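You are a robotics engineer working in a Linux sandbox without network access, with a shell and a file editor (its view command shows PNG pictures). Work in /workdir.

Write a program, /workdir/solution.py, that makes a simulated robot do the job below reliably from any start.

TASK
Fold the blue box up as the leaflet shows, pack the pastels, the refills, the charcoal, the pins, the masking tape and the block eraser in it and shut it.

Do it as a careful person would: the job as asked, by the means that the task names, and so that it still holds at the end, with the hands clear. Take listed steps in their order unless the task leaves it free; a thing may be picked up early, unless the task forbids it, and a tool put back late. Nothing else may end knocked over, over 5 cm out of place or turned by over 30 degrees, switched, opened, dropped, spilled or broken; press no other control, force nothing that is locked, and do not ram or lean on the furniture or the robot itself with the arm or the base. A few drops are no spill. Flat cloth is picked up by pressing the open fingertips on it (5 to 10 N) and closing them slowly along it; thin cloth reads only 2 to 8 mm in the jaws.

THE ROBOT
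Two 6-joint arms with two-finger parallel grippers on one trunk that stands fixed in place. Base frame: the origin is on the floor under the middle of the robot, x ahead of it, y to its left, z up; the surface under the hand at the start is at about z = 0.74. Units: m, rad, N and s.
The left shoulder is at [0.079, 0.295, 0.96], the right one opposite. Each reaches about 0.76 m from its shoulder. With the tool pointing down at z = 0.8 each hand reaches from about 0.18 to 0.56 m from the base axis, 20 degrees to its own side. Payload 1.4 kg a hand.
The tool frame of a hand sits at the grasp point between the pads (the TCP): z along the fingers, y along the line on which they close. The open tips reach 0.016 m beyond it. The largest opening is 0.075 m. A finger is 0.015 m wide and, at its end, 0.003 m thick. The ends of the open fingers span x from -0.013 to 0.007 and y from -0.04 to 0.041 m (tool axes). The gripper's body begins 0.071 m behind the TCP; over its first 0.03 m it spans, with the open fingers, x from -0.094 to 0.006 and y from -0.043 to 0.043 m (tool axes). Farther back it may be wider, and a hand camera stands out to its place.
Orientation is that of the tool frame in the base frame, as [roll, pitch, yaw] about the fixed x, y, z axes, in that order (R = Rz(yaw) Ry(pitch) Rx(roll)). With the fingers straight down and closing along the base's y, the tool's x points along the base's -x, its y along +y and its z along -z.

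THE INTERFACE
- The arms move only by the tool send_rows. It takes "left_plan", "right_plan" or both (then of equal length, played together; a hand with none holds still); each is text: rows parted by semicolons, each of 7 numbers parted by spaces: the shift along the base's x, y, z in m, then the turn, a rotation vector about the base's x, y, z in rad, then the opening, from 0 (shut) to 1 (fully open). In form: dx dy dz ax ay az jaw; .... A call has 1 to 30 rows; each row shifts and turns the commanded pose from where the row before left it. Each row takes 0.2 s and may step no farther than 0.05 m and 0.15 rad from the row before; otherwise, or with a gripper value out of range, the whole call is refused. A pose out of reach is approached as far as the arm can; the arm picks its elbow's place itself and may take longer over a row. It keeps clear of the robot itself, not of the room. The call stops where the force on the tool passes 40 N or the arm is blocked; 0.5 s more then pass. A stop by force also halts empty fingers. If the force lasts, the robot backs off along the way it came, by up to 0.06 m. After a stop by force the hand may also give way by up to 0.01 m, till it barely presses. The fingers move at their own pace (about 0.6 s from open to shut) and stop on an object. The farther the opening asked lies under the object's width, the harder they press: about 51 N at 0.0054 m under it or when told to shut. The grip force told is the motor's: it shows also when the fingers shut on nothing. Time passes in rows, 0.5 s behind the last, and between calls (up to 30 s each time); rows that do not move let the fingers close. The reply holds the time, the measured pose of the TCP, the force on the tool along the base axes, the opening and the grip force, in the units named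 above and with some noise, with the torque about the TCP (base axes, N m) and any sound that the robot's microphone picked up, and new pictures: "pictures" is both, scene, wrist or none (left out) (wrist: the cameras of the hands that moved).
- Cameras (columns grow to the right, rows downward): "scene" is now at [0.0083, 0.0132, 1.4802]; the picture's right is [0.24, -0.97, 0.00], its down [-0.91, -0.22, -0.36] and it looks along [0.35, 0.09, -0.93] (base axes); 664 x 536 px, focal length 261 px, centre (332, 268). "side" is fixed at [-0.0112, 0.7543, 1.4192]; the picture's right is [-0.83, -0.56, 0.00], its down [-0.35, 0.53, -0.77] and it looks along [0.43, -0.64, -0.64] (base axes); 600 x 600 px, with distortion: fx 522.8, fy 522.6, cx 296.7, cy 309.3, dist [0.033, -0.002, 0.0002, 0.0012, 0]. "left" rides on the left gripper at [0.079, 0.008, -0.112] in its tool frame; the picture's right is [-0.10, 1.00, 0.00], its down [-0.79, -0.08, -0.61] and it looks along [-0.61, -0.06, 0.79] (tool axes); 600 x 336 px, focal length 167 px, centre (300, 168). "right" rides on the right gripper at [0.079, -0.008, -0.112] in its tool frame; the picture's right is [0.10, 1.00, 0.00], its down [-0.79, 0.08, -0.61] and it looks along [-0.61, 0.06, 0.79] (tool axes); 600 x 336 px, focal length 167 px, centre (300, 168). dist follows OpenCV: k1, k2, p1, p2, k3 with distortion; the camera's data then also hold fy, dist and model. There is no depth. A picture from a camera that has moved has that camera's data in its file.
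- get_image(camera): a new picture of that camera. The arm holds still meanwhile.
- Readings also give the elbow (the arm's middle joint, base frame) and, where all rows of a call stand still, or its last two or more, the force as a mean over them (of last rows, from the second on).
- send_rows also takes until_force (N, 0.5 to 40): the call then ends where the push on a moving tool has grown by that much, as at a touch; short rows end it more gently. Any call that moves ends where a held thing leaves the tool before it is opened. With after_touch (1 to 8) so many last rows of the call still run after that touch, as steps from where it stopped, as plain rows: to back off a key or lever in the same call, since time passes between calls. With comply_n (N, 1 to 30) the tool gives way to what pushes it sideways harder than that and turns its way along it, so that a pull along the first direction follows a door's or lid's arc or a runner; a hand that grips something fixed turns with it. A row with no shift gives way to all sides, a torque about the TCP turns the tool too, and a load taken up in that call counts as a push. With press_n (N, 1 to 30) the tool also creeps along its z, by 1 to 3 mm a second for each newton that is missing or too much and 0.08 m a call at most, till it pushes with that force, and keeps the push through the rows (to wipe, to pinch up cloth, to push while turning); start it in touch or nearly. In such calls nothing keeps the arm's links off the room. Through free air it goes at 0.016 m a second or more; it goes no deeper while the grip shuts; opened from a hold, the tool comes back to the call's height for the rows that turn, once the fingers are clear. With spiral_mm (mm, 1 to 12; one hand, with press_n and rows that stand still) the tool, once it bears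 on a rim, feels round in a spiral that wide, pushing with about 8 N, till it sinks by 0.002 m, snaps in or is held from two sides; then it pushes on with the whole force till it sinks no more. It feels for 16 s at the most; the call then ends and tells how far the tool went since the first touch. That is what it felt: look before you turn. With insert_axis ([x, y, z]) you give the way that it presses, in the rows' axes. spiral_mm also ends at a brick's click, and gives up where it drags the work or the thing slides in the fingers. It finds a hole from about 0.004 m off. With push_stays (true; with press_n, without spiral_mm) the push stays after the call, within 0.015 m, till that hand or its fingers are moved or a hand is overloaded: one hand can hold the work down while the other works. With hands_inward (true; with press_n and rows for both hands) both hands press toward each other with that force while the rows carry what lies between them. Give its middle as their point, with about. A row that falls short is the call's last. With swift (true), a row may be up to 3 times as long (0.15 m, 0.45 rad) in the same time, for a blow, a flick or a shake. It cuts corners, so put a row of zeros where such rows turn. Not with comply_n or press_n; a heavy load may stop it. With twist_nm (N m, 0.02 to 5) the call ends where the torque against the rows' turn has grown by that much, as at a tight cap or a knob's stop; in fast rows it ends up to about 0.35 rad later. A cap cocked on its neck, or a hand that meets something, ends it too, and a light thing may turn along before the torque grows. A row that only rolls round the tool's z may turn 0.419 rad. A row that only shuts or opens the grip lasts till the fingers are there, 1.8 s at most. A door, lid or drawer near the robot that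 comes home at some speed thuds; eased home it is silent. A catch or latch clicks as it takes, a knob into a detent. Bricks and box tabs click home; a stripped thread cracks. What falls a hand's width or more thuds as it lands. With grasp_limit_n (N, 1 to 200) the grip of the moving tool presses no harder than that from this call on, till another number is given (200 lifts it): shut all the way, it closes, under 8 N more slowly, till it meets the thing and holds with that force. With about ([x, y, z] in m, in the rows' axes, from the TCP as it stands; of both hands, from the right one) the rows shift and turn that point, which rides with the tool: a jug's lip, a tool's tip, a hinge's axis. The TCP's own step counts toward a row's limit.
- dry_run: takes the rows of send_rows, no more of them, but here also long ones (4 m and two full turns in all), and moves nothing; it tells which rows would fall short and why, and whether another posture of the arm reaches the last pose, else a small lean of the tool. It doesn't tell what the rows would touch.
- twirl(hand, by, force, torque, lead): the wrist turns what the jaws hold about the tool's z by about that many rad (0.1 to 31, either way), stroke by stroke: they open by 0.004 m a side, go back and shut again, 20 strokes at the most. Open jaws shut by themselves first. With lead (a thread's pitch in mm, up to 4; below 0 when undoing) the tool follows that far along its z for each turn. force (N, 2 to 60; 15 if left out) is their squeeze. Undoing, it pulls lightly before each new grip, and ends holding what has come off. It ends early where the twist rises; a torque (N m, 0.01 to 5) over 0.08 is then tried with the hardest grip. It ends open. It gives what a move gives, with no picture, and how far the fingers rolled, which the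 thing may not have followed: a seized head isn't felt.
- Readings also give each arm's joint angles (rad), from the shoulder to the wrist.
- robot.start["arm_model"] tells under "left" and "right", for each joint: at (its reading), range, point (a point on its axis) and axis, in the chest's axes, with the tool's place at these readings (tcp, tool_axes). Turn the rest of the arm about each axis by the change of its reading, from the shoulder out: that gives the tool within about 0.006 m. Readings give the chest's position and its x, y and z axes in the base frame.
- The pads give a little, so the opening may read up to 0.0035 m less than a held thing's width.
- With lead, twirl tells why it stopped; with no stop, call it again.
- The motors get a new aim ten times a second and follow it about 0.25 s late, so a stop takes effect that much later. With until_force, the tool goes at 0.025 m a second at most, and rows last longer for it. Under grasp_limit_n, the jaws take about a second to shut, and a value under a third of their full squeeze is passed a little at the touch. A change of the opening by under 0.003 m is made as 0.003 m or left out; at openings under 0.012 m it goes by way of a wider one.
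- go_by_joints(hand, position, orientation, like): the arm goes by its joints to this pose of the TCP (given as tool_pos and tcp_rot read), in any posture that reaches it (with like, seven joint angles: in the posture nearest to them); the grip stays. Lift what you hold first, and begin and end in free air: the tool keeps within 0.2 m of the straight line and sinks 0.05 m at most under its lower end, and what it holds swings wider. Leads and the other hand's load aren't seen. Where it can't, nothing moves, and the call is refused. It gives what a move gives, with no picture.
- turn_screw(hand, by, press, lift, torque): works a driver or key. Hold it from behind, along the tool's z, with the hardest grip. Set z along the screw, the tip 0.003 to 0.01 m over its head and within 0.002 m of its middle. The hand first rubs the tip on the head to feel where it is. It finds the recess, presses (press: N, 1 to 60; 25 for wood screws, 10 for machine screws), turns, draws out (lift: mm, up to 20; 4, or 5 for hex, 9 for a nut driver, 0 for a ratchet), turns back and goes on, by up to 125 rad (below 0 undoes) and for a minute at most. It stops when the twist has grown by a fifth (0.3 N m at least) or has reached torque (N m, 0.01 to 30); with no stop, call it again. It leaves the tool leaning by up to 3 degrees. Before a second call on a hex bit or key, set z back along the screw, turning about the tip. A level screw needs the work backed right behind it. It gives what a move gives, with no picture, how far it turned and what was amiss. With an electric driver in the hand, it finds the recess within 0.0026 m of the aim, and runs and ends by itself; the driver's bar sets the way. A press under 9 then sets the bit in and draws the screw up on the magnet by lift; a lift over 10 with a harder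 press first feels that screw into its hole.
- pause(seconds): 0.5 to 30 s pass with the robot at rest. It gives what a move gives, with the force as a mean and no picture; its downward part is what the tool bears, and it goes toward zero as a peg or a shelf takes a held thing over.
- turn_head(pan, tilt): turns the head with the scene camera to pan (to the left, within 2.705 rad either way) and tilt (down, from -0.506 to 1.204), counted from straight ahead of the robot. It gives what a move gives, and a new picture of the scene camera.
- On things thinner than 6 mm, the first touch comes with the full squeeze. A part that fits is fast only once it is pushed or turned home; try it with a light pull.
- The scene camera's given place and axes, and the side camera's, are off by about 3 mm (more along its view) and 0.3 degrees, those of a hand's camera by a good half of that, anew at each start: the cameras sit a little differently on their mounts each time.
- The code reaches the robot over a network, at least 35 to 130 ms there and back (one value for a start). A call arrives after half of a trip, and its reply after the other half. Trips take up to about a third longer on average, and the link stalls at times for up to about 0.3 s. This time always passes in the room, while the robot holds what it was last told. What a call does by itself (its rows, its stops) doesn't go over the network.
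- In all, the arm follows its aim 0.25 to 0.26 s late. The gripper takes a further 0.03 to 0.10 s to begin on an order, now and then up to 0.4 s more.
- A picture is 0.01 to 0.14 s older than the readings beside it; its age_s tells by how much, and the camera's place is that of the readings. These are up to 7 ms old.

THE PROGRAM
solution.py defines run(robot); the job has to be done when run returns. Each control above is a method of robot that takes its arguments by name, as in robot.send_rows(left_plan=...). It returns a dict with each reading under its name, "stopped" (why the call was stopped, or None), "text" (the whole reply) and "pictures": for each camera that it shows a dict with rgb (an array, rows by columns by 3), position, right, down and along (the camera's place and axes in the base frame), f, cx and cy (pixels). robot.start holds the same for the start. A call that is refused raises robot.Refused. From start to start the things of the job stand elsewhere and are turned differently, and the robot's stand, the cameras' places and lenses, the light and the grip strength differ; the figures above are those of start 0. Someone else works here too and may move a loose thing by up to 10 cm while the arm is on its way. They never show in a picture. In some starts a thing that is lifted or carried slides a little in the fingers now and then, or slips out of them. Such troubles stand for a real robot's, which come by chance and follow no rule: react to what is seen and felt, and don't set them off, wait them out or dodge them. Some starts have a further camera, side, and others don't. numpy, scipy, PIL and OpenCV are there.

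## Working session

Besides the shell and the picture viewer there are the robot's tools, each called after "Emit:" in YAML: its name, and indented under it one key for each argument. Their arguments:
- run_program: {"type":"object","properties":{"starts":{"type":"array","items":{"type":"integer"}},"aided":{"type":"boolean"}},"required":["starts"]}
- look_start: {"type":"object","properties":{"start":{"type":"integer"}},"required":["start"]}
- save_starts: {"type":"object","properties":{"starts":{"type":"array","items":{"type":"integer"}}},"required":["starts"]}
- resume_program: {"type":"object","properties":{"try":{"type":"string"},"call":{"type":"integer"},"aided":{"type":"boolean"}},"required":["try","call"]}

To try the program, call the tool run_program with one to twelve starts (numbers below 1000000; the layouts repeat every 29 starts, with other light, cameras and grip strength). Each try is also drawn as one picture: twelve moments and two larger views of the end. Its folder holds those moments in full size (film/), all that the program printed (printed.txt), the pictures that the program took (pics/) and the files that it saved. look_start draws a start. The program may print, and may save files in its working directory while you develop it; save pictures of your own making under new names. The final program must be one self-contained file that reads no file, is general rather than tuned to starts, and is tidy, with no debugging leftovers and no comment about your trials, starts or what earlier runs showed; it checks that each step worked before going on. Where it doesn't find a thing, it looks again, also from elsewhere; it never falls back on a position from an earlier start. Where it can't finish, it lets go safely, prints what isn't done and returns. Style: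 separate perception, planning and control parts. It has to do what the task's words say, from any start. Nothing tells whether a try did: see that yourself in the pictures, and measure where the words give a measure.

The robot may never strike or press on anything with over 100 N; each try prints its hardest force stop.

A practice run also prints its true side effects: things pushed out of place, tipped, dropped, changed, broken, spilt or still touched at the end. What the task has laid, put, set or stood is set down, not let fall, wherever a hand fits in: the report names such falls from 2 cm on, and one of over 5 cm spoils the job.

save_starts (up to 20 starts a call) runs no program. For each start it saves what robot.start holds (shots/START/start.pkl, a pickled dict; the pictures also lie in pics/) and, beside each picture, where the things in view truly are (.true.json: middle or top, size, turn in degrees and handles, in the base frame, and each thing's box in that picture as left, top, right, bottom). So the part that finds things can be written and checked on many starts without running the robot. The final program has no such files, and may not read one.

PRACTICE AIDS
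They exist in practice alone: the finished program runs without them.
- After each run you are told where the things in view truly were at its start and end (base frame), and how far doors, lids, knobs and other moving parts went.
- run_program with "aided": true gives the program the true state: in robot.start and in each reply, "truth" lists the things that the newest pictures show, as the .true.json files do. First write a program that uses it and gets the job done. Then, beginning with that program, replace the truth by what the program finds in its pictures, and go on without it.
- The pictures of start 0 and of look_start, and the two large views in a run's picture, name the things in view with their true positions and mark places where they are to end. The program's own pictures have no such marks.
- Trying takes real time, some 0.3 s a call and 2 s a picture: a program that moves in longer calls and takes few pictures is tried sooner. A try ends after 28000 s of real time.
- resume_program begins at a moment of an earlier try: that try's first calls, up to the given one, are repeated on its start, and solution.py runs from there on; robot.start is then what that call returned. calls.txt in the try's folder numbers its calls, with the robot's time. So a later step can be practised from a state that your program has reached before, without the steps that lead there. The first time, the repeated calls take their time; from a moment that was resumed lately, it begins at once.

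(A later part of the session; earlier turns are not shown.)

```bash
cd /workdir && ls runs | tail -12 && cat src/e_planning.py
```

```text
130_start184
131_start0
132_start155
132_start194
132_start195
132_start196
132_start197
132_start198
132_start199
132_start200
132_start201
132_start202
# ======================================================================================
# Planning
# ======================================================================================

class Waypoint(NamedTuple):
    """A pose of the tool, its opening, and the load that its point `at` puts on the work."""
    pose: np.ndarray
    gap: float
    force: np.ndarray = ZERO
    at: np.ndarray = TIP
    moment: np.ndarray = ZERO

    def shifted(self, u=0, v=0, z=0):
        return Waypoint(frame(origin=(u, v, z)) @ self.pose, self.gap, at=self.at)

    def opened(self, gap):
        return self._replace(gap=gap)

    def on(self, box):
        """From the box frame to the base frame."""
        turn = box.pose[:3, :3]
        return self._replace(pose=box.pose @ self.pose, force=turn @ self.force,
                             moment=turn @ self.moment)

    @property
    def wrench(self):
        return np.r_[self.force, np.cross(self.pose[:3, :3] @ self.at, self.force) + self.moment]


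def hand_at(point, yaw=0, tilt=0, roll=0, gap=0, force=ZERO, at=TIP, moment=ZERO):
    """The tool with its point `at` on a point; the fingers lean by tilt toward the yaw."""
    turn, at = about(Z, yaw) @ about(Y, -tilt) @ about(X, roll) @ DOWN, np.array(at, float)
    return Waypoint(frame(turn, point - turn @ at), gap, np.array(force, float), at, moment)


PARKED = {hand: Waypoint(frame(DOWN, (250, 450 * SIDE[hand], 1000)), OPEN) for hand in HANDS}
HOVER = 72          # height from which the fingertips come down, over the walls


# ---- the ways to do each fold, in the box frame --------------------------------------

@dataclass
class Way:
    """One way to do a step.  Its cost is in mm of clearance that it is worth giving up."""
    hand: str
    cost: float

    def keys(self):
        """Waypoints that stand for the whole motion."""
        raise NotImplementedError

    def partner_keys(self):
        """What the other hand does meanwhile, key by key."""
        return []

    def footing(self):
        """Points that need the table under them."""
        return np.empty((0, 3))

    def brinks(self):
        """Points that may be over the table or beyond it, but not right at its edge."""
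        return np.empty((0, 3))

    def drift(self):
        """How far the box slides over the table meanwhile."""
        return ZERO


@dataclass
class Straddle(Way):
    """The fingers stand on either side of a panel; sense tells which one is outside."""
    name: str
    angle: float
    offset: float
    sense: int

    def __post_init__(self):
        self.panel = PANELS[self.name]
        self.origin = np.r_[self.panel.hinge, 0] + self.offset * self.panel.axis
        self.yaw = self.panel.outward - 90 * self.sense
        self.span = self.panel.depth * cos(self.angle)


@dataclass
class Pinch(Straddle):
    """Lifts a flat panel: one finger presses inside its crease, the other takes up its edge."""
    roll: float
    INSET, PRESS, DRAW, LEVEL = 7, 23, 6, -3.2

    def pose(self, inset, height, gap, roll, opening, press=0, share=0):
        back = 3 * (roll > 0)
        point = self.origin - (inset + back * cos(roll)) * self.panel.across + height * Z
        inner = np.array([0, -self.sense * (gap / 2 + back), TIP[2]])
        waypoint = hand_at(point, self.yaw, 0, self.sense * roll, opening, -press * Z, inner)
        return waypoint._replace(at=inner + self.sense * gap * share * Y)

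    def above(self):
        return self.pose(10, HOVER, OPEN, 0, OPEN)

    def lowered(self, height, press=0):
        gap = self.INSET + self.span + 9
        return self.pose(self.INSET, height, gap, self.LEVEL, gap, press, 0.45)

    def drawing(self, waypoint):
        """With a pull that bears the outer finger harder on the edge."""
        return waypoint._replace(force=waypoint.force - self.DRAW * self.panel.across)

    def shut(self):
        return self.drawing(self.pose(self.INSET - 1, CARD, self.INSET + self.span - 1, self.LEVEL, 0,
                                      self.PRESS, 0.45))

    def inset(self, tool, gap):
        return (self.origin - apply(tool, [0, -self.sense * gap / 2, TIP[2]])) @ self.panel.across

    def rolling(self, inset, gap):
        return [self.drawing(self.pose(inset, CARD, gap, roll, 0, self.PRESS - 3))
                for roll in np.linspace(0, self.roll, 10)]

    def leaving(self, inset, gap, held):
        """The fingers open wide only once the lower one is off the card."""
        return [self.pose(inset, 6, gap + 10, self.roll, held + 7)] * 3 + [
            self.pose(inset, 8, gap + 20, self.roll, OPEN), self.pose(15, 14, OPEN, 0, OPEN), self.above()]

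    def keys(self):
        return [self.above(), self.lowered(CARD), self.leaving(self.INSET, self.span + 7, 0)[3]]

    def footing(self):
        return np.array([self.origin - 4 * self.panel.across])

    def brinks(self):
        return np.array([self.origin + (self.span + 3) * self.panel.across])

    def drift(self):
        return -16 * self.panel.across


@dataclass
class Sweep(Straddle):
    """Bends a lifted panel over, to a peak from which it springs back to upright."""
    tilt: float
    peak: float
    GAP = 45

    def pose(self, out, height, force=ZERO):
        at = [TIP_CORNER[0] * (self.tilt > 0), self.sense * self.GAP / 2, TIP[2]]
        return hand_at(self.origin + out * self.panel.across + height * Z, self.yaw, self.tilt, 0,
                       self.GAP, force, at)

    def at_angle(self, angle, effort=1):
        depth, across = self.panel.depth, self.panel.across
        moment = effort * crease_moment(self.name, angle, self.angle)
        if angle <= 90:
            lap = np.interp(angle, [40, 70], [min(11, depth * sin(self.angle) + 0.5), 11])
            push = max(5 * effort, moment / depth / max(sin(angle), 0.6))
            return self.pose(depth * cos(angle) + CARD / 2 * sin(angle),
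                             CARD / 2 + depth * sin(angle) - lap, -push * across)
        radius = depth - 11
        if self.name in SIDES:      # far over, the ears' feet bear on the flat walls
            moment += effort * np.interp(angle, [130, 145], [0, 150])
        return self.pose(radius * cos(angle) + CARD / 2 * sin(angle),
                         CARD / 2 * (1 - cos(angle)) + radius * sin(angle),
                         moment / radius * (cos(angle) * Z - sin(angle) * across))

    def beside(self, off, up):
        return self.at_angle(self.angle).shifted(*(off * self.panel.across + up * Z))

    def above(self):
        return self.pose(self.span + 14, HOVER)

    def stages(self):
        """The angles on the way: up to about upright, well beyond, and to the peak."""
        angles = np.r_[np.arange(self.angle + 6, 50, 6), np.linspace(max(52, self.angle), self.peak, 10)]
        return [part for part in np.split(angles, np.searchsorted(angles, (100, 125))) if len(part)]

    def urged(self, angle, extra):
        """With an extra push across the crease."""
        waypoint = self.at_angle(angle)
        return waypoint._replace(force=waypoint.force - extra * sin(angle) * self.panel.across)

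    def lag(self, tool, angle):
        waypoint = self.at_angle(angle)
        return (apply(tool, waypoint.at) - apply(waypoint.pose, waypoint.at)) @ self.panel.across

    def leaving(self):
        return [self.at_angle(angle, max(0, (angle - 90) / (self.peak - 89)))
                for angle in np.arange(self.peak, 89, -22)] + [self.pose(20, HOVER)]

    def keys(self):
        return [self.above(), self.beside(14, 0), self.at_angle(90), self.at_angle(self.peak)]


@dataclass
class EarTurn(Way):
    """Takes an ear of an upright side wall from above and turns it in; first is the hand's turn."""
    name: str
    angle: float
    wall: float
    first: float
    peak: float
    GAP, HEIGHT = 50, 28

    def pose(self, turn, gap, height=HEIGHT, place=None):
        hinge = PANELS[self.name].hinge
        side, end = np.sign(hinge)
        way = direction(end * (90 + side * (turn if place is None else place)))
        point = np.array([side * PANELS["far"].hinge[0], hinge[1]]) + (42 if side > 0 else 37) * way
        return hand_at(np.r_[point, height], end * (90 + side * turn) + 180 * (side > 0), gap=gap)

    def around(self, height=HEIGHT):
        lean = 30 * cos(self.wall) * np.sign(PANELS[self.name].hinge[0])
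        return self.pose(self.first, self.GAP, height, self.angle).shifted(u=lean)

    def turning(self, start, end):
        return [self.pose(turn, 0) for turn in np.linspace(start, end, int(abs(end - start) / 6) + 2)[1:]]

    def keys(self):
        return [self.around(HOVER), self.around(), self.pose(90, 22, HOVER)] + [
            self.pose(turn, 0) for turn in np.linspace(self.first, self.peak, 9)]


STRIP_FOOT = np.array([PANELS["front"].hinge[1], CARD / 2])


def is_raised(strip):
    return strip[0] > 12 or sum(strip) > 55


def strip_point(angles, beyond):
    """(v, z) on the middle plane of the front strip, beyond the inner wall's crease or before it."""
    front, top, inner = (direction(180 - total) for total in np.cumsum(angles))
    return (STRIP_FOOT + PANELS["front"].depth * front
            + (PANELS["top"].depth + min(beyond, 0)) * top + max(beyond, 0) * inner)


@dataclass
class Crack(Way):
    """Takes up the front strip and bends its two close creases, one after the other.

    Card goes on bending where it has once given way.  So the jaws hold the inner crease
    straight, with their tips at the upper one, while that one is bent.
    """
    angles: tuple
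    tilt: float
    OFFSET, WEDGE, LOOSE, HELD = -15, 43, 25, 16
    UPRIGHT, LEANING, FLATTENED = (82, 0, 0), (58, 35, 0), (76, 0, 12)

    def pose(self, point, slope, gap=0, moment=0, force=(0, 0)):
        """The tip of the outer finger on a point."""
        at = [TIP_CORNER[0] if self.tilt else TIP[0], (CARD - max(gap, CARD)) / 2, TIP[2]]
        turn = about(X, 90 - slope) @ about(Y, -self.tilt) @ DOWN
        return Waypoint(frame(turn, np.r_[self.OFFSET, point] - turn @ at), gap, np.r_[0, force],
                        np.array(at), -moment * X)

    def along(self, angles, beyond, gap=0, moment=None):
        """With a moment in the crease that is bent, and that of the front wall's own crease."""
        spring = np.clip(6 * (angles[0] - 42), -150, 220)
        push = 0 if moment is None else (spring - moment) / (48 + max(beyond, 0))
        return self.pose(strip_point(angles, beyond), sum(angles), gap, moment or 0,
                         push * direction(90 - angles[0]))

    def bending(self, start, end, beyond, moment):
        count = int(abs(np.subtract(end, start)).max() / 10) + 2
        return [self.along(angles, beyond, 0, moment) for angles in np.linspace(start, end, count)[1:]]

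    @property
    def taken(self):
        """The strip's angles when it is first gripped."""
        return (20, 20, 50) if is_raised(self.angles) else (58, 3, 26)

    def approach(self):
        """Two waypoints in free air, then those that bring the inner wall between the fingers."""
        edge = strip_point(self.angles, PANELS["inner"].depth)
        if is_raised(self.angles):
            outside = min(edge[0], strip_point(self.angles, 0)[0]) - 15
            return [self.pose((outside, z), 90, OPEN) for z in (edge[1] + 30, edge[1] + 10, 42)] + [
                self.along(self.taken, self.HELD, 20, -100)]
        under = min(16, (edge[1] - 5.5) / sin(self.WEDGE))
        tip = edge + under * direction(-self.WEDGE)
        return [self.pose(tip + shift, self.WEDGE, self.LOOSE) for shift in ((-25, 50), (-14, 1), (-2, 0))] + [
            self.along(angles, beyond, self.LOOSE, -120) for angles, beyond in (
                ((8, 5, 32), 41 - under), ((30, 6, 28), 25), ((55, 5, 25), 20), ((66, 3, 24), 16))] + [
            self.along(self.taken, self.HELD, 14, -60)]

    def regripping(self):
        """The outer finger goes round the kink, and sets the front wall up from below."""
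        return [self.pose(point, slope, gap) for point, slope, gap in (
            ((-125, 58), 75, 42), ((-141, 46), 65, 48), ((-138, 11), 52, 48), ((-115, 10), 50, 48))] + [
            self.along((front, 0, 0), -12, gap, moment)
            for front, gap, moment in ((50, 40, 0), (65, 28, -40), (82, 17, -60))]

    @staticmethod
    def beyond(tool):
        """How far the fingertips are beyond the inner crease of the straight strip."""
        return length(apply(tool, TIP)[1:] - STRIP_FOOT) - PANELS["front"].depth - PANELS["top"].depth

    @staticmethod
    def bend(tool):
        """By how much the strip is bent between its foot and the fingers."""
        return heading(apply(tool, TIP)[1:] - STRIP_FOOT) - heading(-tool[1:3, 2])

    def keys(self):
        return self.approach() + self.regripping()[2::2] + [
            self.along((16, 8, 104), self.HELD), self.along((16, 112, 0), -6),
            self.along((76, 48, 0), -6), self.along((60, 55, 0), 55, 37)]


@dataclass
class Tuck(Way):
    """Rolls the front wall up and its inner wall over, and presses the tabs into the floor."""
    tilt: float
    OFFSET, ROLL = -8, 57

    def pose(self, point, gap, roll, force=(0, 0)):
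        """The leading finger on a point."""
        return hand_at(np.r_[self.OFFSET, point], 0, self.tilt, roll, gap, np.r_[0, force], [0, gap / 2, TIP[2]])

    def behind(self, point, push=0):
        """The trailing finger on a point."""
        return self.pose(point + OPEN * direction(self.ROLL), OPEN, self.ROLL, (push, 0))

    def over(self, total):
        """The leading finger on the inner wall, the three creases adding up to a total."""
        push, press = (np.interp(total, [158, 180, 205, 230], values) for values in ([5, 4, 3, 1], [0, -3, -4, -4]))
        point = (-69, 52) + 33 * direction(180 - total) + CARD / 2 * direction(270 - total)
        span = point - (-77, 32)
        roll = np.clip(heading(span), 0, self.ROLL)
        return self.pose(point, span[0] / cos(roll), roll, (push, press))

    def clamp(self, height, press=0):
        return self.pose((-66, height), 9.5, -1, (0, -press)).opened(0)

    def start(self):
        return self.behind((-140, 14))

    def raising(self):
        return [self.behind(point, push) for point, push in (
            ((-114, 13), 0), ((-99, 23), 2), ((-88, 31), 4), ((-77, 34), 5))]

    def rolling(self):
        return [self.over(total) for total in np.linspace(130, 230, 6)] + [
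            self.pose((-51, 16), 25, -1), self.pose((-56, 13), 19.5, -1)]

    def keys(self):
        return [self.start().shifted(0, -10, 50), self.start(), *self.raising(), *self.rolling()[::2],
                self.clamp(86)]


@dataclass
class Press(Way):
    """Presses with the shut fingers on the top of the front wall, or on the lid behind it."""
    v: float
    yaw: float
< truncated lines 366-696 >
...              for fold, centre, half in found], axis=0)


def off_things(waypoint, found):
    """How near the hand comes to any of these slabs."""
    fingers = [finger_points(waypoint.gap, side, range(0, 73, 4)) for side in (1, -1)]
    return off_card(apply(waypoint.pose, np.vstack([HAND_BODY] + fingers)), found)


def off_trunk(balls):
    """From the platform that carries the arms."""
    return (length(np.maximum(balls[..., [0, 2]] - (170, 868), 0)) - RADII).min(-1)


def apart(balls, others):
    squares = ((balls ** 2).sum(-1)[..., None] + (others ** 2).sum(-1)[..., None, :]
               - 2 * balls @ others.swapaxes(-1, -2))
    return (np.sqrt(abs(squares)) - RADII - RADII[:, None]).min((-1, -2))


def poses_of(waypoints):
    return np.array([w.pose for w in waypoints]), np.array([w.gap for w in waypoints], float)


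@dataclass
class Plan:
    score: float = NO_ROOM
    room: float = NO_ROOM
    box: Box = None             # where the box has to lie
    way: Way = None
    hold: Waypoint = None       # of the other hand, which presses the box on the table
    grip: Way = None            # by which the box is slid there


class Planner:
    """Chooses where the box lies, which hand does what, and how the arms get there."""
    STATION = np.array([375, -75, 0])

    def __init__(self, belief, ground):
        self.chains = {hand: belief.true_chain(hand) for hand in HANDS}
        self.as_read, self.box, self.ground = belief.chains, belief.box, ground

    def _reach(self, hand, poses, gaps):
        """The room that an arm has at each of these poses, and its balls as the robot's own guard sees them."""
        angles, miss = self.chains[hand].solve(poses)
        balls = arm_balls(self.as_read[hand], angles, gaps)
        room = np.minimum(150 * self.chains[hand].slack(angles), off_trunk(balls) + 4)
        return np.where(miss < 0.5, room, NO_ROOM), balls

    def arrange(self, ways, shapes=(), spots=(), press=0, moves=0):
        """The best of these ways, with a hold on one of the spots if there are any.

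        The more often the box has been moved for it, the less room will do.
        """
        best = self._best([self.box], [None], [0], ways, shapes, spots, press)
        if best.room - self._hazard(ways[0], self.box.pose[None])[0] >= (12, 7, 3, -np.inf)[moves]:
            return best
        moved = self._best(*self._places(), ways, shapes, spots, press)
        return max(best, moved, key=lambda plan: plan.score)

    def _best(self, boxes, grips, costs, ways, shapes, spots, press):
        best = Plan()
        if not boxes:
            return best
        places = np.array([box.pose for box in boxes])
        rooms, balls = zip(*(self._room_of(way, places) for way in ways))
        rooms = np.minimum(rooms, AMPLE)
        charges = np.add.outer([way.cost for way in ways], costs + self._hazard(ways[0], places))
        holds = self._holds(spots, press, shapes) if len(spots) else None
        reached = {}
        for flat in np.argsort(charges - rooms, axis=None)[:400]:
            w, p = np.unravel_index(flat, rooms.shape)
            room, hold, charge = rooms[w, p], None, charges[w, p]
            if room - charge <= best.score:
                break
            if holds:
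                key = (OTHER[ways[w].hand], p)
                if key not in reached:
                    reached[key] = self._reach_holds(key[0], places[p], holds, shapes)
                own, own_balls, index = reached[key]
                if not len(index):
                    continue
                own = np.minimum(own, apart(own_balls[:, None], balls[w][p]).min(1) - 12).clip(None, room)
                choice = np.argmax(own - holds[1][index])
                room, hold, charge = own[choice], holds[0][index[choice]], charge + holds[1][index[choice]]
            if room - charge > best.score:
                best = Plan(room - charge, room, boxes[p], ways[w], hold, grips[p])
        return best

    @cached_property
    def _outline(self):
        """Points of the box that are low enough to meet other things."""
        points = mark_places(self.box.placed(0, 0, 0), np.arange(0, len(MARK_PANEL), 3))[0] - TABLE * Z
        return points[points[:, 2] < 24]

    def _hazard(self, way, places):
        """By how much the box would push other things, or stand out over the table's edge."""
        ends = places @ frame(origin=way.drift())
        push = 4 - self.ground.room(apply(ends, self._outline)).min(1)
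        return push.clip(0) + (self.ground.edge + 40 - ends[:, 0, 3]).clip(0)

    def _room_of(self, way, places):
        poses, gaps = poses_of(way.keys())
        room, balls = self._reach(way.hand, places[:, None] @ poses, gaps)
        if way.partner_keys():
            others, other_gaps = poses_of(way.partner_keys())
            other, other_balls = self._reach(OTHER[way.hand], places[:, None] @ others, other_gaps)
            room = np.min([room, other, apart(balls, other_balls) - 6], axis=0)
        room = room.min(1)
        points = np.vstack([apply(pose, finger_points(gap, side, (0, 20)))
                            for pose, gap in zip(poses, gaps) for side in (1, -1)])
        for low, spare in ((points[points[:, 2] < 8], 8), (points[points[:, 2] < 26], 24)):
            room = np.minimum(room, self.ground.room(apply(places, low)).min(1, initial=AMPLE) + spare)
        footing, brinks = (apply(places, points)[..., 0] - self.ground.edge
                           for points in (way.footing(), way.brinks()))
        return np.c_[room, 1.5 * np.c_[footing, abs(brinks)] - 6].min(1), balls

    @staticmethod
    def _holds(spots, press, shapes):
        """Waypoints that press on the spots, what each costs, and its room among the panels."""
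        choices = lattice(range(len(spots)), range(-140, 141, 14), (0, 12, 22, 32, 42, 51))
        holds = [hand_at(np.r_[spots[int(k)], CARD], yaw, tilt, 0, 15, -press * Z, TIP_CORNER)
                 for k, yaw, tilt in choices]
        room = 2 * off_card(apply(poses_of(holds)[0], hand_points(15)), slabs(shapes)) + 4
        keep = room > 8
        return list(itertools.compress(holds, keep)), (choices @ [0.4, 0, 0.05])[keep], room[keep]

    def _reach_holds(self, hand, place, holds, shapes):
        poses = poses_of(holds[0])[0]
        room, balls = self._reach(hand, place @ poses, 15)
        index = np.flatnonzero((room > 4) & (apply(place @ poses, TIP)[:, 0] > self.ground.edge + 15))
        if not len(index):
            return room[index], balls[index], index
        above = self._reach(hand, frame(origin=HOVER * Z) @ place @ poses[index], 15)[0]
        links = off_card(apply(invert(place), balls[index, 8:]), slabs(shapes), RADII[8:])
        body = apply(place @ poses[index], HAND_BODY)
        rooms = [room[index], holds[2][index], above + 6, 2 * links + 4, off_trunk(balls[index]) - 5,
                 self.ground.clearance(body).min(1) - 4, body[..., 2].min(1) - TABLE + 12]
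        return np.min(rooms, axis=0), balls[index], index

    def _places(self):
        """Where the box can be slid to: the boxes, the grips for it, and what each costs."""
        here = np.array([self.box.x, self.box.y, self.box.yaw])
        places = lattice(range(335, 476, 10), range(-195, 76, 15), range(-40, 41, 8))
        places = places[places[:, 0] > self.ground.edge + 65]
        least = min(10, self.ground.room(apply(self.box.pose, self._outline)).min())
        tight = np.zeros(len(places))
        for share in (1, 0.5, 0.25, 0.75, 0.12):
            poses = np.array([self.box.placed(*(here + share * (place - here))).pose for place in places])
            points = apply(poses.reshape(-1, 4, 4), self._outline)
            tight = np.maximum(tight, (10 if share == 1 else least) - self.ground.room(points).min(1))
            keep = (tight < 10) & (points[..., 0].max(1) < self.ground.limit + 5)
            places, tight = places[keep], tight[keep]
        boxes = [self.box.placed(*place) for place in places]
        poses = np.array([box.pose for box in [self.box] + boxes])
        grips = [grip for grip in grips_to_slide(self.box) if self._room_of(grip, poses[:1])[0][0] > 4]
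        if not grips or not boxes:
            return [], [], []
        rooms = np.array([self._room_of(grip, poses)[0] for grip in grips])
        rooms = np.minimum(rooms[:, 1:], rooms[:, :1]).clip(None, AMPLE)
        choice = (rooms - [[grip.cost] for grip in grips]).argmax(0)
        costs = 3 + 1.2 * tight + length((places - self.STATION) * [1, 1, 3]) / 25
        good = np.flatnonzero(rooms[choice, np.arange(len(boxes))] > 4)
        return [boxes[k] for k in good], [grips[choice[k]] for k in good], costs[good]

    def blocker(self, item, spots):
        """A loose item that has to be packed first, since it keeps the fingers off this one."""
        near = [other for other, spot in spots.items()
                if other != item and not is_inside(spot) and offset(item, spot, spots[item])[0] < 75]
        if near and not self.stows(item, spots):
            return next((other for other in near if self.stows(other, spots)), None)
        return None

    def stows(self, item, spots, wedge=0):
        """The ways to put an item in its slot, each with its best grasp.

        Spots: of all items, in the box frame.  Wedge: how far a finger may push a loose one aside.
        """
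        found = slabs([self.box.angles]) + [
            (invert(spot), other.size[2] / 2 * Z, np.array(other.size) / 2 - wedge * (not is_inside(spot)) * (X + Y))
            for other, spot in spots.items() if other != item]
        turns = range(0, 360, 30 if item.round else 90 if item.size[0] < OPEN - 18 else 180)
        ways = []
        for hand in HANDS:
            grasps = self._grasps(hand, item, spots[item], turns, found)
            for turn, tilt in lattice(turns, (0, 10, 20, 30)):
                fitting = [(grasp.cost + (grasp.tilt - tilt) ** 2 / 80, k) for k, grasp in enumerate(grasps)
                           if (item.round or (grasp.turn - turn) % 180 == 0) and abs(grasp.tilt - tilt) <= 30]
                if fitting:
                    cost, best = min(fitting)
                    way = Stow(hand, cost, grasps[best], turn, tilt)
                    ways.append(replace(way, cost=cost + 3 * max(5 - off_things(way.pose(), found), 0)))
        return sorted(ways, key=lambda way: way.cost)[:30]

    def _grasps(self, hand, item, spot, turns, found):
        rolls = [0] if item.round else [0, *lattice((1, -1), (4, 8, 12, 15, 18, 21)).prod(1)]
        grasps = [Grasp(hand, abs(tilt) / 8 + abs(roll) / 2 + (22 - spare) / 3, item, spot, turn, tilt, roll, spare)
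                  for turn, tilt, roll, spare in lattice(turns, (-20, -10, 0, 10, 20, 28, 35), rolls, (22, 10))]
        poses, gaps = poses_of([key for grasp in grasps for key in grasp.keys()])
        rooms = self._reach(hand, self.box.pose @ poses, gaps)[0].reshape(-1, 2).min(1)
        usable = []
        for grasp, room in zip(itertools.compress(grasps, rooms > 3), rooms[rooms > 3]):
            free = off_things(grasp.pose(grasp.spare), found)
            if free > 1.5:
                usable.append(replace(grasp, cost=grasp.cost + max(12 - room, 0) / 2 + 2 * max(7 - free, 0)))
        return usable

    def route(self, hand, postures, goal, gap):
        """Joint angles by way of which an arm gets to a goal through free air."""
        chain, start = self.chains[hand], postures[hand][0]
        other = arm_balls(self.as_read[OTHER[hand]], *postures[OTHER[hand]])
        found, body = slabs([self.box.angles]), hand_points(max(gap, postures[hand][1]))
        to_box, parked = invert(self.box.pose), chain.solve(PARKED[hand].pose)[0]

        def room(angles):
            points, balls = apply(to_box @ chain.forward(angles)[0], body), arm_balls(self.as_read[hand], angles, gap)
            return np.min([off_card(points, found), off_card(apply(to_box, balls[:, 8:]), found, RADII[8:]),
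                           points[..., 2].min(-1) - 25, off_trunk(balls), apart(balls, other) - 8,
                           200 * chain.slack(angles) + 5])

        def raised(angles, by):
            return chain.solve(frame(origin=by * Z) @ chain.forward(angles)[0], angles)[0]

        def worth(nodes):
            path = np.vstack([np.linspace(a, b, 14) for a, b in zip([start] + nodes, nodes)])
            return min(room(path) + 2, room(np.array([start, goal])), AMPLE) - len(nodes)

        lifts = [([], [])] + [([raised(start, by)], [raised(goal, by)]) for by in (50, 110)]
        return max((up + via + down + [goal] for via in ([], [parked]) for up, down in lifts), key=worth)

    def overlooks(self, x, y):
        """For each hand that can: (hand, waypoint) from which a place on the table shows."""
        found, results, target = slabs([self.box.angles]), [], np.array([x, y, TABLE + HOVER + 25])
        for hand, chain in self.chains.items():
            points = [hand_at(target, chain.bearing(target), tilt, gap=OPEN) for tilt in (0, 15, 30)]
            poses = poses_of(points)[0]
            usable = ((self._reach(hand, poses, OPEN)[0] > 10)
                      & (off_card(apply(invert(self.box.pose) @ poses, hand_points(OPEN)), found) > 15))
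            results += [(hand, waypoint) for waypoint in itertools.compress(points, usable)][:1]
        return results

    def lookouts(self, names, cameras):
        """For each hand that can: (worth, hand, waypoint) from which the creases' angles show best."""
        columns = [3 + CREASES.index(name) for name in names]
        carried = np.flatnonzero(CARRIED[MARK_PANEL][:, np.array(columns) - 3].any(1))
        target = mark_places(self.box, carried)[0].mean(0)
        found, to_box, results = slabs([self.box.angles]), invert(self.box.pose), []
        for hand, (camera, free) in cameras.items():
            chain = self.chains[hand]
            choices = lattice((-50, -25, 0, 25, 50), (0, 20, 40), (45, 85))
            points = [hand_at(target, chain.bearing(target) + turn, tilt, gap=OPEN, at=(12, 0, TIP[2] + off))
                      for turn, tilt, off in choices]
            points = [w.shifted(z=max(0, TABLE + HOVER - apply(w.pose, TIP)[2])) for w in points]
            poses = poses_of(points)[0]
            usable = ((self._reach(hand, poses, OPEN)[0] > 12)
                      & (off_card(apply(to_box @ poses, hand_points(OPEN)), found) > 20))
            ranked = []
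            for waypoint in itertools.compress(points, usable):
                seeing = replace(camera, pose=waypoint.pose @ camera.pose)
                marks = visible_marks(seeing, free, self.box)
                slopes = mark_slopes(seeing, self.box, marks.index, marks.normal)[2][:, columns]
                ranked.append((np.log((slopes ** 2).sum(0) + 0.01).mean(), hand, waypoint))
            results += [max(ranked, key=lambda entry: entry[0])] if ranked else []
        return sorted(results, key=lambda entry: -entry[0])
```

View /workdir/runs/132_start199/film.png

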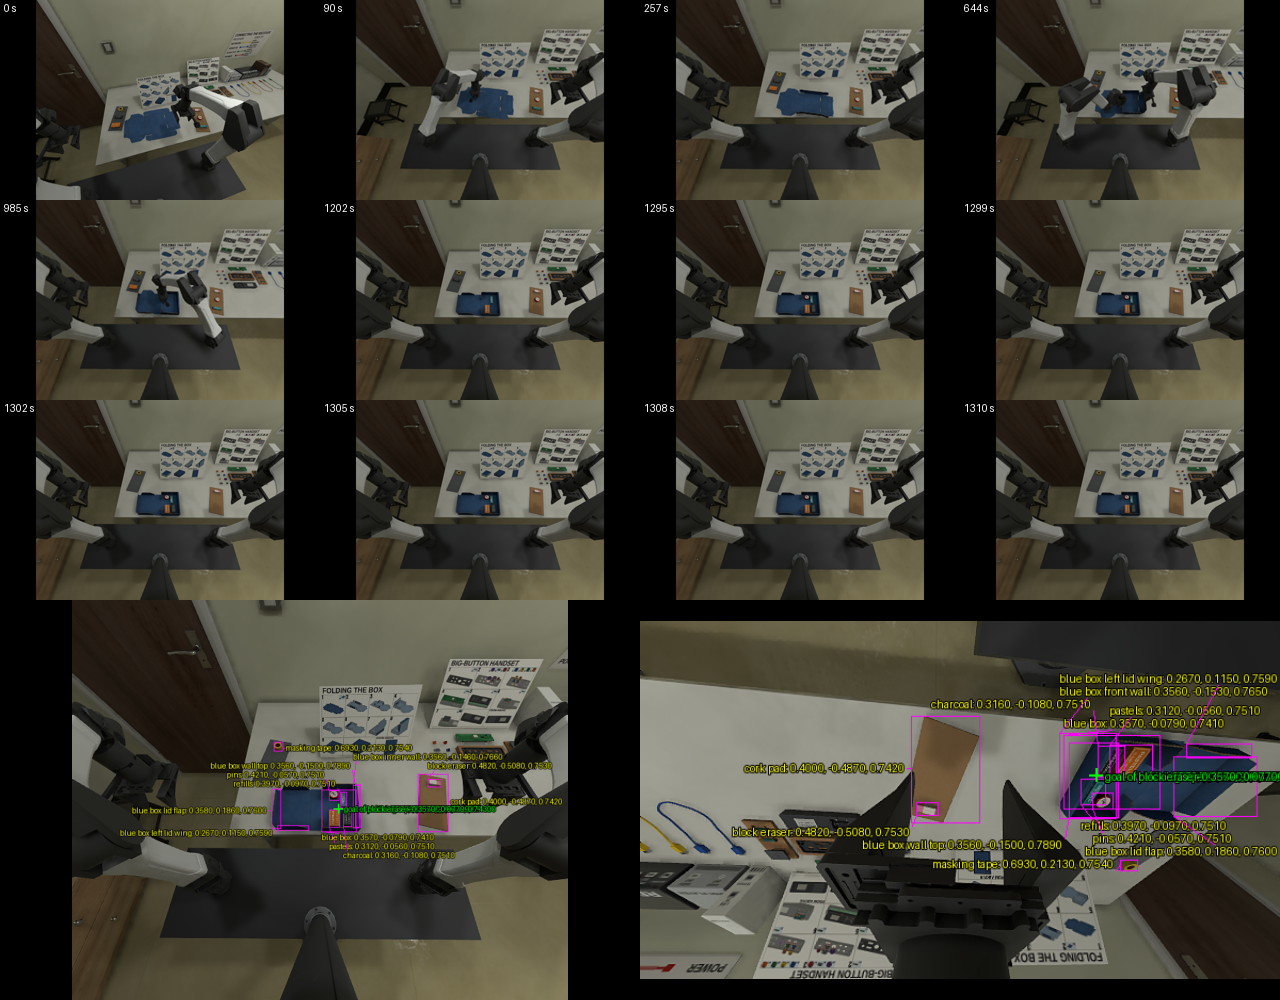

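```bash
cd /workdir && sed -n 365,700p src/e_planning.py
```

```text
    name: str
    offset: float
    sense: int
    tilt: float

    def pose(self, height=27, gap=0):
        panel = PANELS[self.name]
        middle = np.r_[panel.hinge, height] + self.offset * panel.axis
        middle -= 3.3 * (self.name == "front") * panel.across
        return hand_at(middle, panel.outward - 90 * self.sense, self.tilt, gap=gap)

    def keys(self):
        return [self.pose(HOVER, 48), self.pose()]


@dataclass
class Drag(Way):
    """Both hands press on the flat blank, far apart."""
    offset: float
    turn: float
    SPOTS = {"left": 225, "right": -100}

    def pair(self, height=CARD, press=0):
        return [hand_at([self.offset, self.SPOTS[hand], height], self.turn - 22 * SIDE[hand], 10, 0, 15,
                        -press * Z, TIP_CORNER) for hand in HANDS]

    def keys(self):
        return [self.pair(HOVER)[0], self.pair()[0]]

    def partner_keys(self):
        return [self.pair(HOVER)[1], self.pair()[1]]

    def footing(self):
        return np.array([[self.offset - 10, v, 0] for v in self.SPOTS.values()])


def lid_point(back, lid, along, flap=0, down=0, out=0):
    """(v, z) so far along the lid, then down the flap, then off the outer face."""
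    return (np.array([PANELS["back"].hinge[1], CARD / 2]) + 47.1 * direction(back)
            + along * direction(back + lid) + down * direction(back + lid + flap)
            + out * direction(back + lid + flap - 90))


@dataclass
class LidWay(Way):
    """The left hand works on the lid, from behind; the right hand holds the front wall."""
    back: float
    lid: float
    flap: float
    tilt: float
    MIDDLE, LID = -5, PANELS["lid"].depth

    def holding(self, height=27, gap=0, force=(0, 0), moment=0):
        """The moment presses the back of the floor on the table."""
        return hand_at([self.MIDDLE, -70.8, height], gap=gap, force=np.r_[0, force], moment=-moment * X)

    def partner_keys(self):
        return [self.holding(HOVER + 12, 35)] + [self.holding()] * (len(self.keys()) - 1)


@dataclass
class LidLift(LidWay):
    """Takes the flap and lifts the lid with the back wall, pulling the two into line."""

    def pose(self, back, down=21, gap=0, lift=0):
        rise = back - self.back
        flap = self.flap - min(0.5 * rise, 15)
        point = lid_point(back, self.lid, self.LID + min(0.3 * rise, 8) * (lift > 0), flap, down)
        return hand_at(np.r_[self.MIDDLE, point], 0, self.tilt, back + self.lid + flap - 90, gap,
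                       np.r_[0, lift * direction(back + 90)])

    def keys(self):
        return [self.pose(self.back, 75, 30), self.pose(self.back), self.pose(25), self.pose(50),
                self.pose(24, 65, 30)]


@dataclass
class LidPush(LidWay):
    """Pushes the lifted lid up from below till the back wall stands."""

    def pose(self, back, off=0, push=0):
        slope = max(back, 48)
        point = lid_point(back, self.lid, self.LID, out=CARD / 2) - 22 * direction(slope) + (off, 0)
        return hand_at(np.r_[self.MIDDLE, point], 0, self.tilt, -58, 0,
                       np.r_[0, push * direction(back + 90)], [0, -3, TIP[2]])

    def keys(self):
        return [self.pose(self.back, 40).shifted(0, 15, 35), self.pose(self.back, 40),
                self.pose(60), self.pose(94), self.pose(48, 34).shifted(0, 15, 15)]


@dataclass
class LidClose(LidWay):
    """The left hand spans lid and back wall; the right one holds against it, then guides the flap."""
    ROLL, AJAR = 66, 68

    def spanning(self, back, lid, push=0, slant=0, off=12, out=0, brace=0):
        """The leading finger on the lid, the trailing one so far off the back wall."""
        lid = max(lid, self.lid)
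        point = lid_point(back, lid, np.interp(lid, [30, 60], [48, 56]), out=CARD / 2 + out)
        trail = np.array([75.5 + off, 32]) - point
        if back < 90:
            gap, roll = min(OPEN, (point[1] - 36) / 0.92), self.ROLL
        elif length(trail) < OPEN:
            gap, roll = length(trail), min(self.ROLL, -heading(trail))
        else:
            gap, roll = OPEN, min(self.ROLL, np.arccos(min(trail[0] / OPEN, 1)) / DEG)
        force = np.r_[0, push * direction(90 + back + lid + slant)] - brace * Y
        at = [0, -gap / 2 - np.interp(back + lid + roll, [170, 185], [3, 0]), TIP[2]]
        return hand_at(np.r_[self.MIDDLE, point], 0, self.tilt, -roll, gap, force, at)

    def backstop(self, roll, push, off=0):
        return hand_at([self.MIDDLE, -75.5 - off, 30 + roll / 7], 0, self.tilt, roll, 30, push * Y,
                       [TIP[0], -15, TIP[2]])

    def pointing(self, point, force=(0, 0)):
        return hand_at(np.r_[self.MIDDLE, point], 0, self.tilt, self.ROLL, 0, np.r_[0, force])

    def on_flap(self, lid, flap, push, down, out=2):
        return self.pointing(lid_point(90, lid, self.LID, flap, down, out), push * direction(180 + lid + flap))

    def start(self):
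        return self.spanning(self.back, self.lid, out=15).shifted(0, 60, 40)

    def raising(self):
        """(left, right) waypoints till the lid leans over the box."""
        backs = np.linspace(min(self.back, 85), 90, 6)
        return [(self.spanning(back, 0, (back - backs[0]) / 20), self.holding(force=(hold, -8)))
                for back, hold in zip(backs, (0, 0, 0, 1, 1, 2))] + [
            (self.spanning(90, lid, push), self.holding(force=(hold, -8)))
            for lid, push, hold in ((12, 4, 3), (22, 6, 4), (30, 6.5, 4))]

    def handing_over(self):
        return [(self.spanning(90, 30, 6.5), self.holding(force=(4, 0)))] + [
            (self.spanning(90, lid, 6.5), self.backstop(roll, 4))
            for lid, roll in ((30, 10), (33, 25), (36, 40), (38, 55))]

    def lowering(self):
        return [(self.spanning(90, lid, push, slant, off), self.backstop(55, hold))
                for lid, push, slant, off, hold in ((45, 6.5, 3, 10, 3), (52, 6, 6, 7, 2),
                                                    (60, 5, 8, 6, 1.5), (self.AJAR, 4.5, 10, 5, 1))]

    def withdrawing(self):
        return [self.backstop(55, 0, 6), self.backstop(55, 0, 35), self.pointing((-120, 86))]

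    def ready(self):
        return self.spanning(90, self.AJAR, 4.5, 10, 1), self.on_flap(self.AJAR, self.flap, 0, 24, 15)

    def tucking(self):
        stages = [(self.AJAR, push, flap, bend, down) for push, flap, bend, down in zip(
            (4, 3, 3, 3.5), np.linspace(self.flap, 110, 4), (0, 1.5, 3.5, 5.5), (28, 26, 24, 22))]
        stages += [(72, 5, 108, 5.5, 21), (77, 5, 106, 6, 18)]
        return [(self.spanning(90, lid, push, 10, 1, brace=0.88 * bend), self.on_flap(lid, flap, bend, down))
                for lid, push, flap, bend, down in stages]

    def pressing(self):
        return [(self.spanning(90, 81, 5, 5, 1, brace=4), self.on_flap(81, 100, 5, 12)),
                (self.spanning(90, 84, 5, 0, 1), self.pointing((-85, 62))),
                (self.spanning(90, 90, 9, 0, 1), self.pointing((-95, 70)))]

    def _pairs(self):
        return ([(self.start(), self.holding(HOVER + 12, 35))] + self.raising()[::4] + self.handing_over()[2::2]
                + [(self.lowering()[-1][0], right) for right in self.withdrawing()]
                + self.tucking()[3::2] + self.pressing()[::2])

    def keys(self):
        return [left for left, _ in self._pairs()]

    def partner_keys(self):
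        return [right for _, right in self._pairs()]


@dataclass
class Grasp(Way):
    """Takes an item from above.  Spare: by how much the fingers open wider than it."""
    item: Item
    spot: np.ndarray
    turn: float
    tilt: float
    roll: float
    spare: float
    MIDDLE = (-1.5, 0, 12)

    @property
    def width(self):
        return self.item.size[0 if self.turn % 180 else 1]

    def pose(self, spare):
        """A rolled hand goes lower, so that its upper finger gets hold as well."""
        gap = min(self.width + spare, OPEN)
        waypoint = hand_at(ZERO, self.turn, self.tilt, self.roll, gap, at=self.MIDDLE)
        tips = apply(waypoint.pose, np.r_[finger_points(gap, 1, [0]), finger_points(gap, -1, [0])])
        lift = np.clip(8 - self.width * abs(sin(self.roll)), 0, 4.5) - tips[:, 2].min()
        return waypoint._replace(pose=self.spot @ waypoint.shifted(z=lift).pose)

    def above(self):
        return self.pose(OPEN).shifted(z=HOVER - 12)

    def keys(self):
        return [self.above(), self.pose(self.spare)]


@dataclass
class Stow(Way):
    """Sets a grasped item down in its slot; one that hangs askew pivots flat between the pads."""
    grasp: Grasp
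    turn: float
    tilt: float

    def pose(self, height=0, spare=7):
        lying = replace(self.grasp, spot=self.grasp.item.home, turn=self.turn, tilt=self.tilt, roll=0)
        return lying.pose(spare).shifted(z=height)

    def keys(self):
        return [self.pose(HOVER), self.pose()]


def lid_ways(kind, angles, tilts):
    return [kind("left", abs(tilt - tilts[0]) / 2, angles["back"], angles["lid"], angles["flap"], tilt)
            for tilt in tilts]


def pinches(name, angles):
    """A rolled hand comes low, so it had better lean away from the panels that stand."""
    stride, found = PANELS[name].width / 4 if name in SIDES else 15, slabs([angles])
    ways = [Pinch(hand, 2 * abs(k) + 44 - roll, name, max(angles[name], 0), k * stride, sense, roll)
            for hand in HANDS for k in (0, -1, 1) for sense in (1, -1) for roll in (44, 37)]
    gaps = [off_card(apply(way.rolling(way.INSET, way.span)[-1].pose, PALM), found) for way in ways]
    return [replace(way, cost=way.cost + max(24 - gap, 0)) for way, gap in zip(ways, gaps)]


def sweeps(name, angle, peak):
    stride = PANELS[name].width / 4 if name in SIDES else 15
    return [Sweep(hand, abs(k) + tilt / 10, name, angle, k * stride, sense, tilt, peak)
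            for hand in HANDS for k in (0, -1, 1) for sense in (1, -1) for tilt in (0, 12, 25)]


def ear_turns(name, angles, peak):
    angle, wall = angles[name], angles[PANELS[name].parent]
    return [EarTurn(hand, lead / 8, name, angle, wall, max(angle, 0) + lead, peak)
            for hand in HANDS for lead in range(0, 49, 8) if not lead or angle + lead < peak]


def cracks(angles):
    return [Crack(hand, tilt / 2, angles, tilt) for hand in HANDS for tilt in (0, 10)]


def tucks():
    return [Tuck(hand, abs(tilt - 10) / 4, tilt) for hand in HANDS for tilt in (10, 0, 20)]


def presses(v):
    """Fingertips that lie across the narrow wall are the least likely to miss it."""
    return [Press(hand, cost, v, yaw, tilt) for hand in HANDS
            for cost, yaw, tilt in ((0, 90, 0), (1, -90, 0), (7, 0, 0), (12, 0, 10))]


def grips_to_slide(box):
    if box.angles["back"] > 60:     # the lid covers the walls
        return []
    names = [side for side in SIDES if box.angles[side] > 72] + ["front"] * is_upright(box.angles)
    if not names:
        return [Drag("left", abs(offset + 30) / 20, offset, -box.yaw / 2) for offset in (-60, -30, 0, 30)]
    return [WallGrip(hand, abs(offset) / 20 + tilt / 10 + 3 * (name in SIDES), name, offset, sense, tilt)
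            for name in names for hand in HANDS for offset in (0, -35, 35) for sense in (1, -1)
            for tilt in (0, 15)]


def is_upright(angles):
    """Left to itself, the front wall stands only with its inner wall down."""
    return bool(angles["front"] > 83)


def is_inside(spot):
    return bool((abs(spot[:2, 3]) < (95, 70)).all())


def offset(item, spot, other):
    """By how much an item has shifted and turned between two spots."""
    turn = 0 if item.round else abs(wrap(heading(spot[:2, 0]) - heading(other[:2, 0]), 180))
    return length(spot[:2, 3] - other[:2, 3]), turn


def is_clear(item, spot):
    """Whether an item in the box leaves room for the lid's wings and flap."""
    extent = np.full(2, item.size[0] / 2) if item.round else abs(spot[:2, :2]) @ item.size[:2] / 2
    return bool((abs(spot[:2, 3] - (0, 4)) + extent < (86.5, 63)).all())


def is_stowed(item, spot, packed):
    """Whether it leaves room as well for the items that are not packed yet."""
    points = lattice(*(np.linspace(-size / 2, size / 2, 21) for size in item.size[:2]), [0])
    points = apply(spot, points[item.outside(*points.T[:2]) < 0.1])[:, :2]
    return is_clear(item, spot) and all(
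        abs(spot[1, 3] - item.slot[1]) < 7 and other.outside(*(points - other.slot).T).min() > 0
        for other in ITEMS if other not in packed)


# ---- room ----------------------------------------------------------------------------

AMPLE = 20          # clearance beyond which more is no better
NO_ROOM = -99.0


def slabs(shapes):
    """The panels that stand off the table in any of these shapes: (frames, centres, half sizes)."""
    found = []
    for angles in shapes:
        for name, fold in panel_frames(angles).items():
            if fold[2, 2] < 0.98 or fold[2, 3] > 6 or name == "flap":
                corners = np.array(PANELS[name].outline)
                found.append((invert(fold), np.r_[corners.min(0) + corners.max(0), CARD] / 2,
                              np.r_[np.ptp(corners, axis=0), CARD] / 2))
    return found


def off_card(points, found, radii=0):
    return np.min([(length(np.maximum(abs(apply(fold, points) - centre) - half, 0)) - radii).min(-1)
                   for fold, centre, half in found], axis=0)


def off_things(waypoint, found):
    """How near the hand comes to any of these slabs."""
    fingers = [finger_points(waypoint.gap, side, range(0, 73, 4)) for side in (1, -1)]
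    return off_card(apply(waypoint.pose, np.vstack([HAND_BODY] + fingers)), found)


def off_trunk(balls):
    """From the platform that carries the arms."""
    return (length(np.maximum(balls[..., [0, 2]] - (170, 868), 0)) - RADII).min(-1)


def apart(balls, others):
    squares = ((balls ** 2).sum(-1)[..., None] + (others ** 2).sum(-1)[..., None, :]
               - 2 * balls @ others.swapaxes(-1, -2))
    return (np.sqrt(abs(squares)) - RADII - RADII[:, None]).min((-1, -2))
```

```bash
cd /workdir && cat src/k_job.py; cat d2/st.py
```

```text
# ======================================================================================
# The job
# ======================================================================================

def attempt(cell, ranges, skill, *arguments):
    """Try a skill; then, with the hands off, see how the creases that it moves have come to rest."""
    ran_through = True
    try:
        skill(cell, *arguments)
        cell.unhold()
        cell.setbacks = 0
    except Trouble as trouble:
        ran_through = False
        cell.let_go()
        if isinstance(trouble, Lost):
            cell.find_box(ranges)
    try:
        cell.measure(ranges)
    except Trouble:
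        cell.let_go()
    return ran_through


def lift_panel(cell, name, enough=14):
    for _ in range(12):
        if cell.box.angles[name] >= enough:
            return True
        attempt(cell, {name: (0, 48, 8)}, pinch_up, name)
    return cell.box.angles[name] >= 0.75 * enough


def raise_panel(cell, name, peak, seconds, enough):
    """Bend a panel so far that it springs back no farther than to the angle that is enough."""
    for allowance in (0, 0, 1, 2, 3, 4, 5):
        if cell.box.angles[name] >= enough - allowance:
            return True
        if not lift_panel(cell, name):
            return False
        attempt(cell, {name: (0, 0.62 * peak, 9)}, sweep_over, name, peak, seconds)
        if cell.box.angles[name] > enough - 8:
            peak = min(peak + 5, 166)
    return cell.box.angles[name] >= enough - 6


def check_panel(cell, name, *fold):
    attempt(cell, {name: (50, 100, 10)}, lambda cell: None)
    return raise_panel(cell, name, *fold)


def fold_ear(cell, name, peak, wanted, enough):
    for _ in range(5):
        ran_through = attempt(cell, {name: (-10, 110, 10)}, turn_ear, name, peak)
        angle = cell.box.angles[name]
        if ran_through and angle >= enough:
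            return True
        if angle > wanted - 25:
            peak = min(peak + (wanted - angle) / 0.6, 170)
    return angle >= enough - 4


def lock_front_wall(cell):
    """Its two tabs click as they go home."""
    ranges = dict(zip(STRIP, [(0, 90, 15), (9, 99, 30), (8, 98, 18)]))
    for _ in range(6):
        if not is_upright(cell.box.angles):
            if not is_raised(strip_angles(cell)):
                lift_panel(cell, "inner", 15)
            if not attempt(cell, ranges, crack_strip):
                continue
        attempt(cell, ranges, tuck_strip)
        if cell.rig.clicks >= 2 or is_upright(cell.box.angles):
            cell.belief.expect_angles(dict(zip(STRIP, (89.5, 87, 92))), 1)
            attempt(cell, {"front": (30, 90, 15)}, press_home, *WALL_TOP)
            if cell.rig.clicks >= 2 and is_upright(cell.box.angles):
                return True
    return is_upright(cell.box.angles)


def pack(cell, item):
    """Put an item in its slot.  One that lies in the box, but askew, is taken up again a few times."""
    sightings = []
    for _ in range(12):
        try:
            if item not in cell.packed and not cell.find_items(item):
                continue
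            spot = cell.spots[item]
            if is_inside(spot) and (is_stowed(item, spot, cell.packed) or sum(map(is_inside, sightings)) >= 3):
                return True
            blocker = cell.planner.blocker(item, cell.spots)
            if blocker and pack(cell, blocker):
                continue
            sure = any(max(offset(item, spot, earlier)) < 8 for earlier in sightings)
            sightings.append(spot)
            stow(cell, item, sure)
        except Trouble as trouble:
            cell.let_go()
            cell.note(item, None)
            if isinstance(trouble, Lost):
                cell.find_box()
    return False


def check_contents(cell):
    """Look the packed box over, and set right what is missing or in the way of the lid."""
    for _ in range(3):
        for item in cell.look_inside():
            cell.note(item, None)
        amiss = [item for item in ITEMS if item not in cell.packed or not is_clear(item, cell.packed[item])]
        if not amiss:
            break
        if not all(pack(cell, item) for item in amiss):
            return False
    return True


def set_back_ears(cell, enough):
    """One that a finger has pushed outward would block the back wall."""
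    for side in SIDES:
        name = f"{side} back ear"
        attempt(cell, {name: (50, 110, 10)}, lambda cell: None)
        if cell.box.angles[name] < enough:
            attempt(cell, {name: (50, 110, 10)}, turn_ear, name, NUDGE)


def raise_back_wall(cell):
    for failures in range(8):
        if cell.box.angles["back"] < 9:
            set_back_ears(cell, 85 + 5 * min(failures, 2))
        attempt(cell, {"back": (0, 60, 6), "lid": (0, 40, 8)}, lift_lid if cell.box.angles["back"] < 9 else push_lid_up)
        if cell.box.angles["back"] >= 31:
            return True
    return False


def shut_box(cell):
    """The lid stays down only with its flap tucked in."""
    for _ in range(5):
        attempt(cell, {"back": (30, 90, 15), "lid": (0, 96, 12)}, close_lid)
        if cell.box.angles["back"] + cell.box.angles["lid"] > 160:
            cell.belief.expect_angles({"back": 87.5, "lid": 90}, 1)
            home = [attempt(cell, {"lid": (54, 96, 6)}, press_home, *press) for press in (LID_EDGE, WALL_TOP)]
            if cell.box.angles["lid"] > 78:
                return home[0]
    return False


SIDE_FOLD = 155, 8, 85      # degrees to bend, seconds to hold, and degrees to keep
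WING_FOLD = 152, 5, 85      # a wing that leans outward would land on the side wall
FLAP_FOLD = 136, 0, 56
WALL_TOP = -67, 24, 58      # where along v to press, how hard, and how high the fingers may stay
LID_EDGE = -52, 10, 51
STEPS = [
    *((f"raise the {side} side wall", raise_panel, side, *SIDE_FOLD) for side in SIDES),
    *((f"check the {side} side wall", check_panel, side, *SIDE_FOLD) for side in SIDES),
    *((f"turn in the {side} front ear", fold_ear, f"{side} front ear", 146, 84, 74) for side in SIDES),
    *((f"turn in the {side} back ear", fold_ear, f"{side} back ear", 157, 91, 87) for side in SIDES),
    ("lock the front wall", lock_front_wall),
    ("fold the lid flap", raise_panel, "flap", *FLAP_FOLD),
    *((f"fold the {side} lid wing", raise_panel, f"{side} wing", *WING_FOLD) for side in SIDES),
    *((f"pack the {item.name}", pack, item) for item in ITEMS),
    *((f"check the {side} lid wing", check_panel, f"{side} wing", *WING_FOLD) for side in SIDES),
    ("check the contents", check_contents),
    ("raise the back wall", raise_back_wall),
    ("shut the lid", shut_box)]


def carry_out(cell, step, *arguments):
    cell.setbacks = 0
    for _ in range(3):
        try:
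            return step(cell, *arguments)
        except Trouble:
            cell.let_go()
    return False


def run(robot):
    cell, left = Workcell(robot), list(STEPS)
    try:
        cell.get_ready()
        while left and carry_out(cell, *left[0][1:]):
            del left[0]
        cell.park(*HANDS)
    except (Trouble, Unfinished) as reason:
        print("Stopped:", reason)
        cell.let_go()
    print("Not done: " + "; ".join(step[0] for step in left) if left else "The box is packed and shut.")
exec(open('/workdir/d2/off.py').read()); exec(open('/workdir/d2/hooks.py').read().split("def _dump")[0].split("_call=Rig.call")[0])
_h=open('/workdir/d2/hooks.py').read(); exec(_h[_h.index('def _load'):_h.index('_STATES={}')])
def state(run,n):
    d=pickle.load(open(f'/workdir/runs/{run}/states.pkl','rb')); k=max(x for x in d if x<=n); step,c=pickle.loads(d[k]); c=_load(c); c.rig.belief=c.belief
    for h in HANDS: c.rig.arms[h].chain=c.belief.chains[h]
    return c
```

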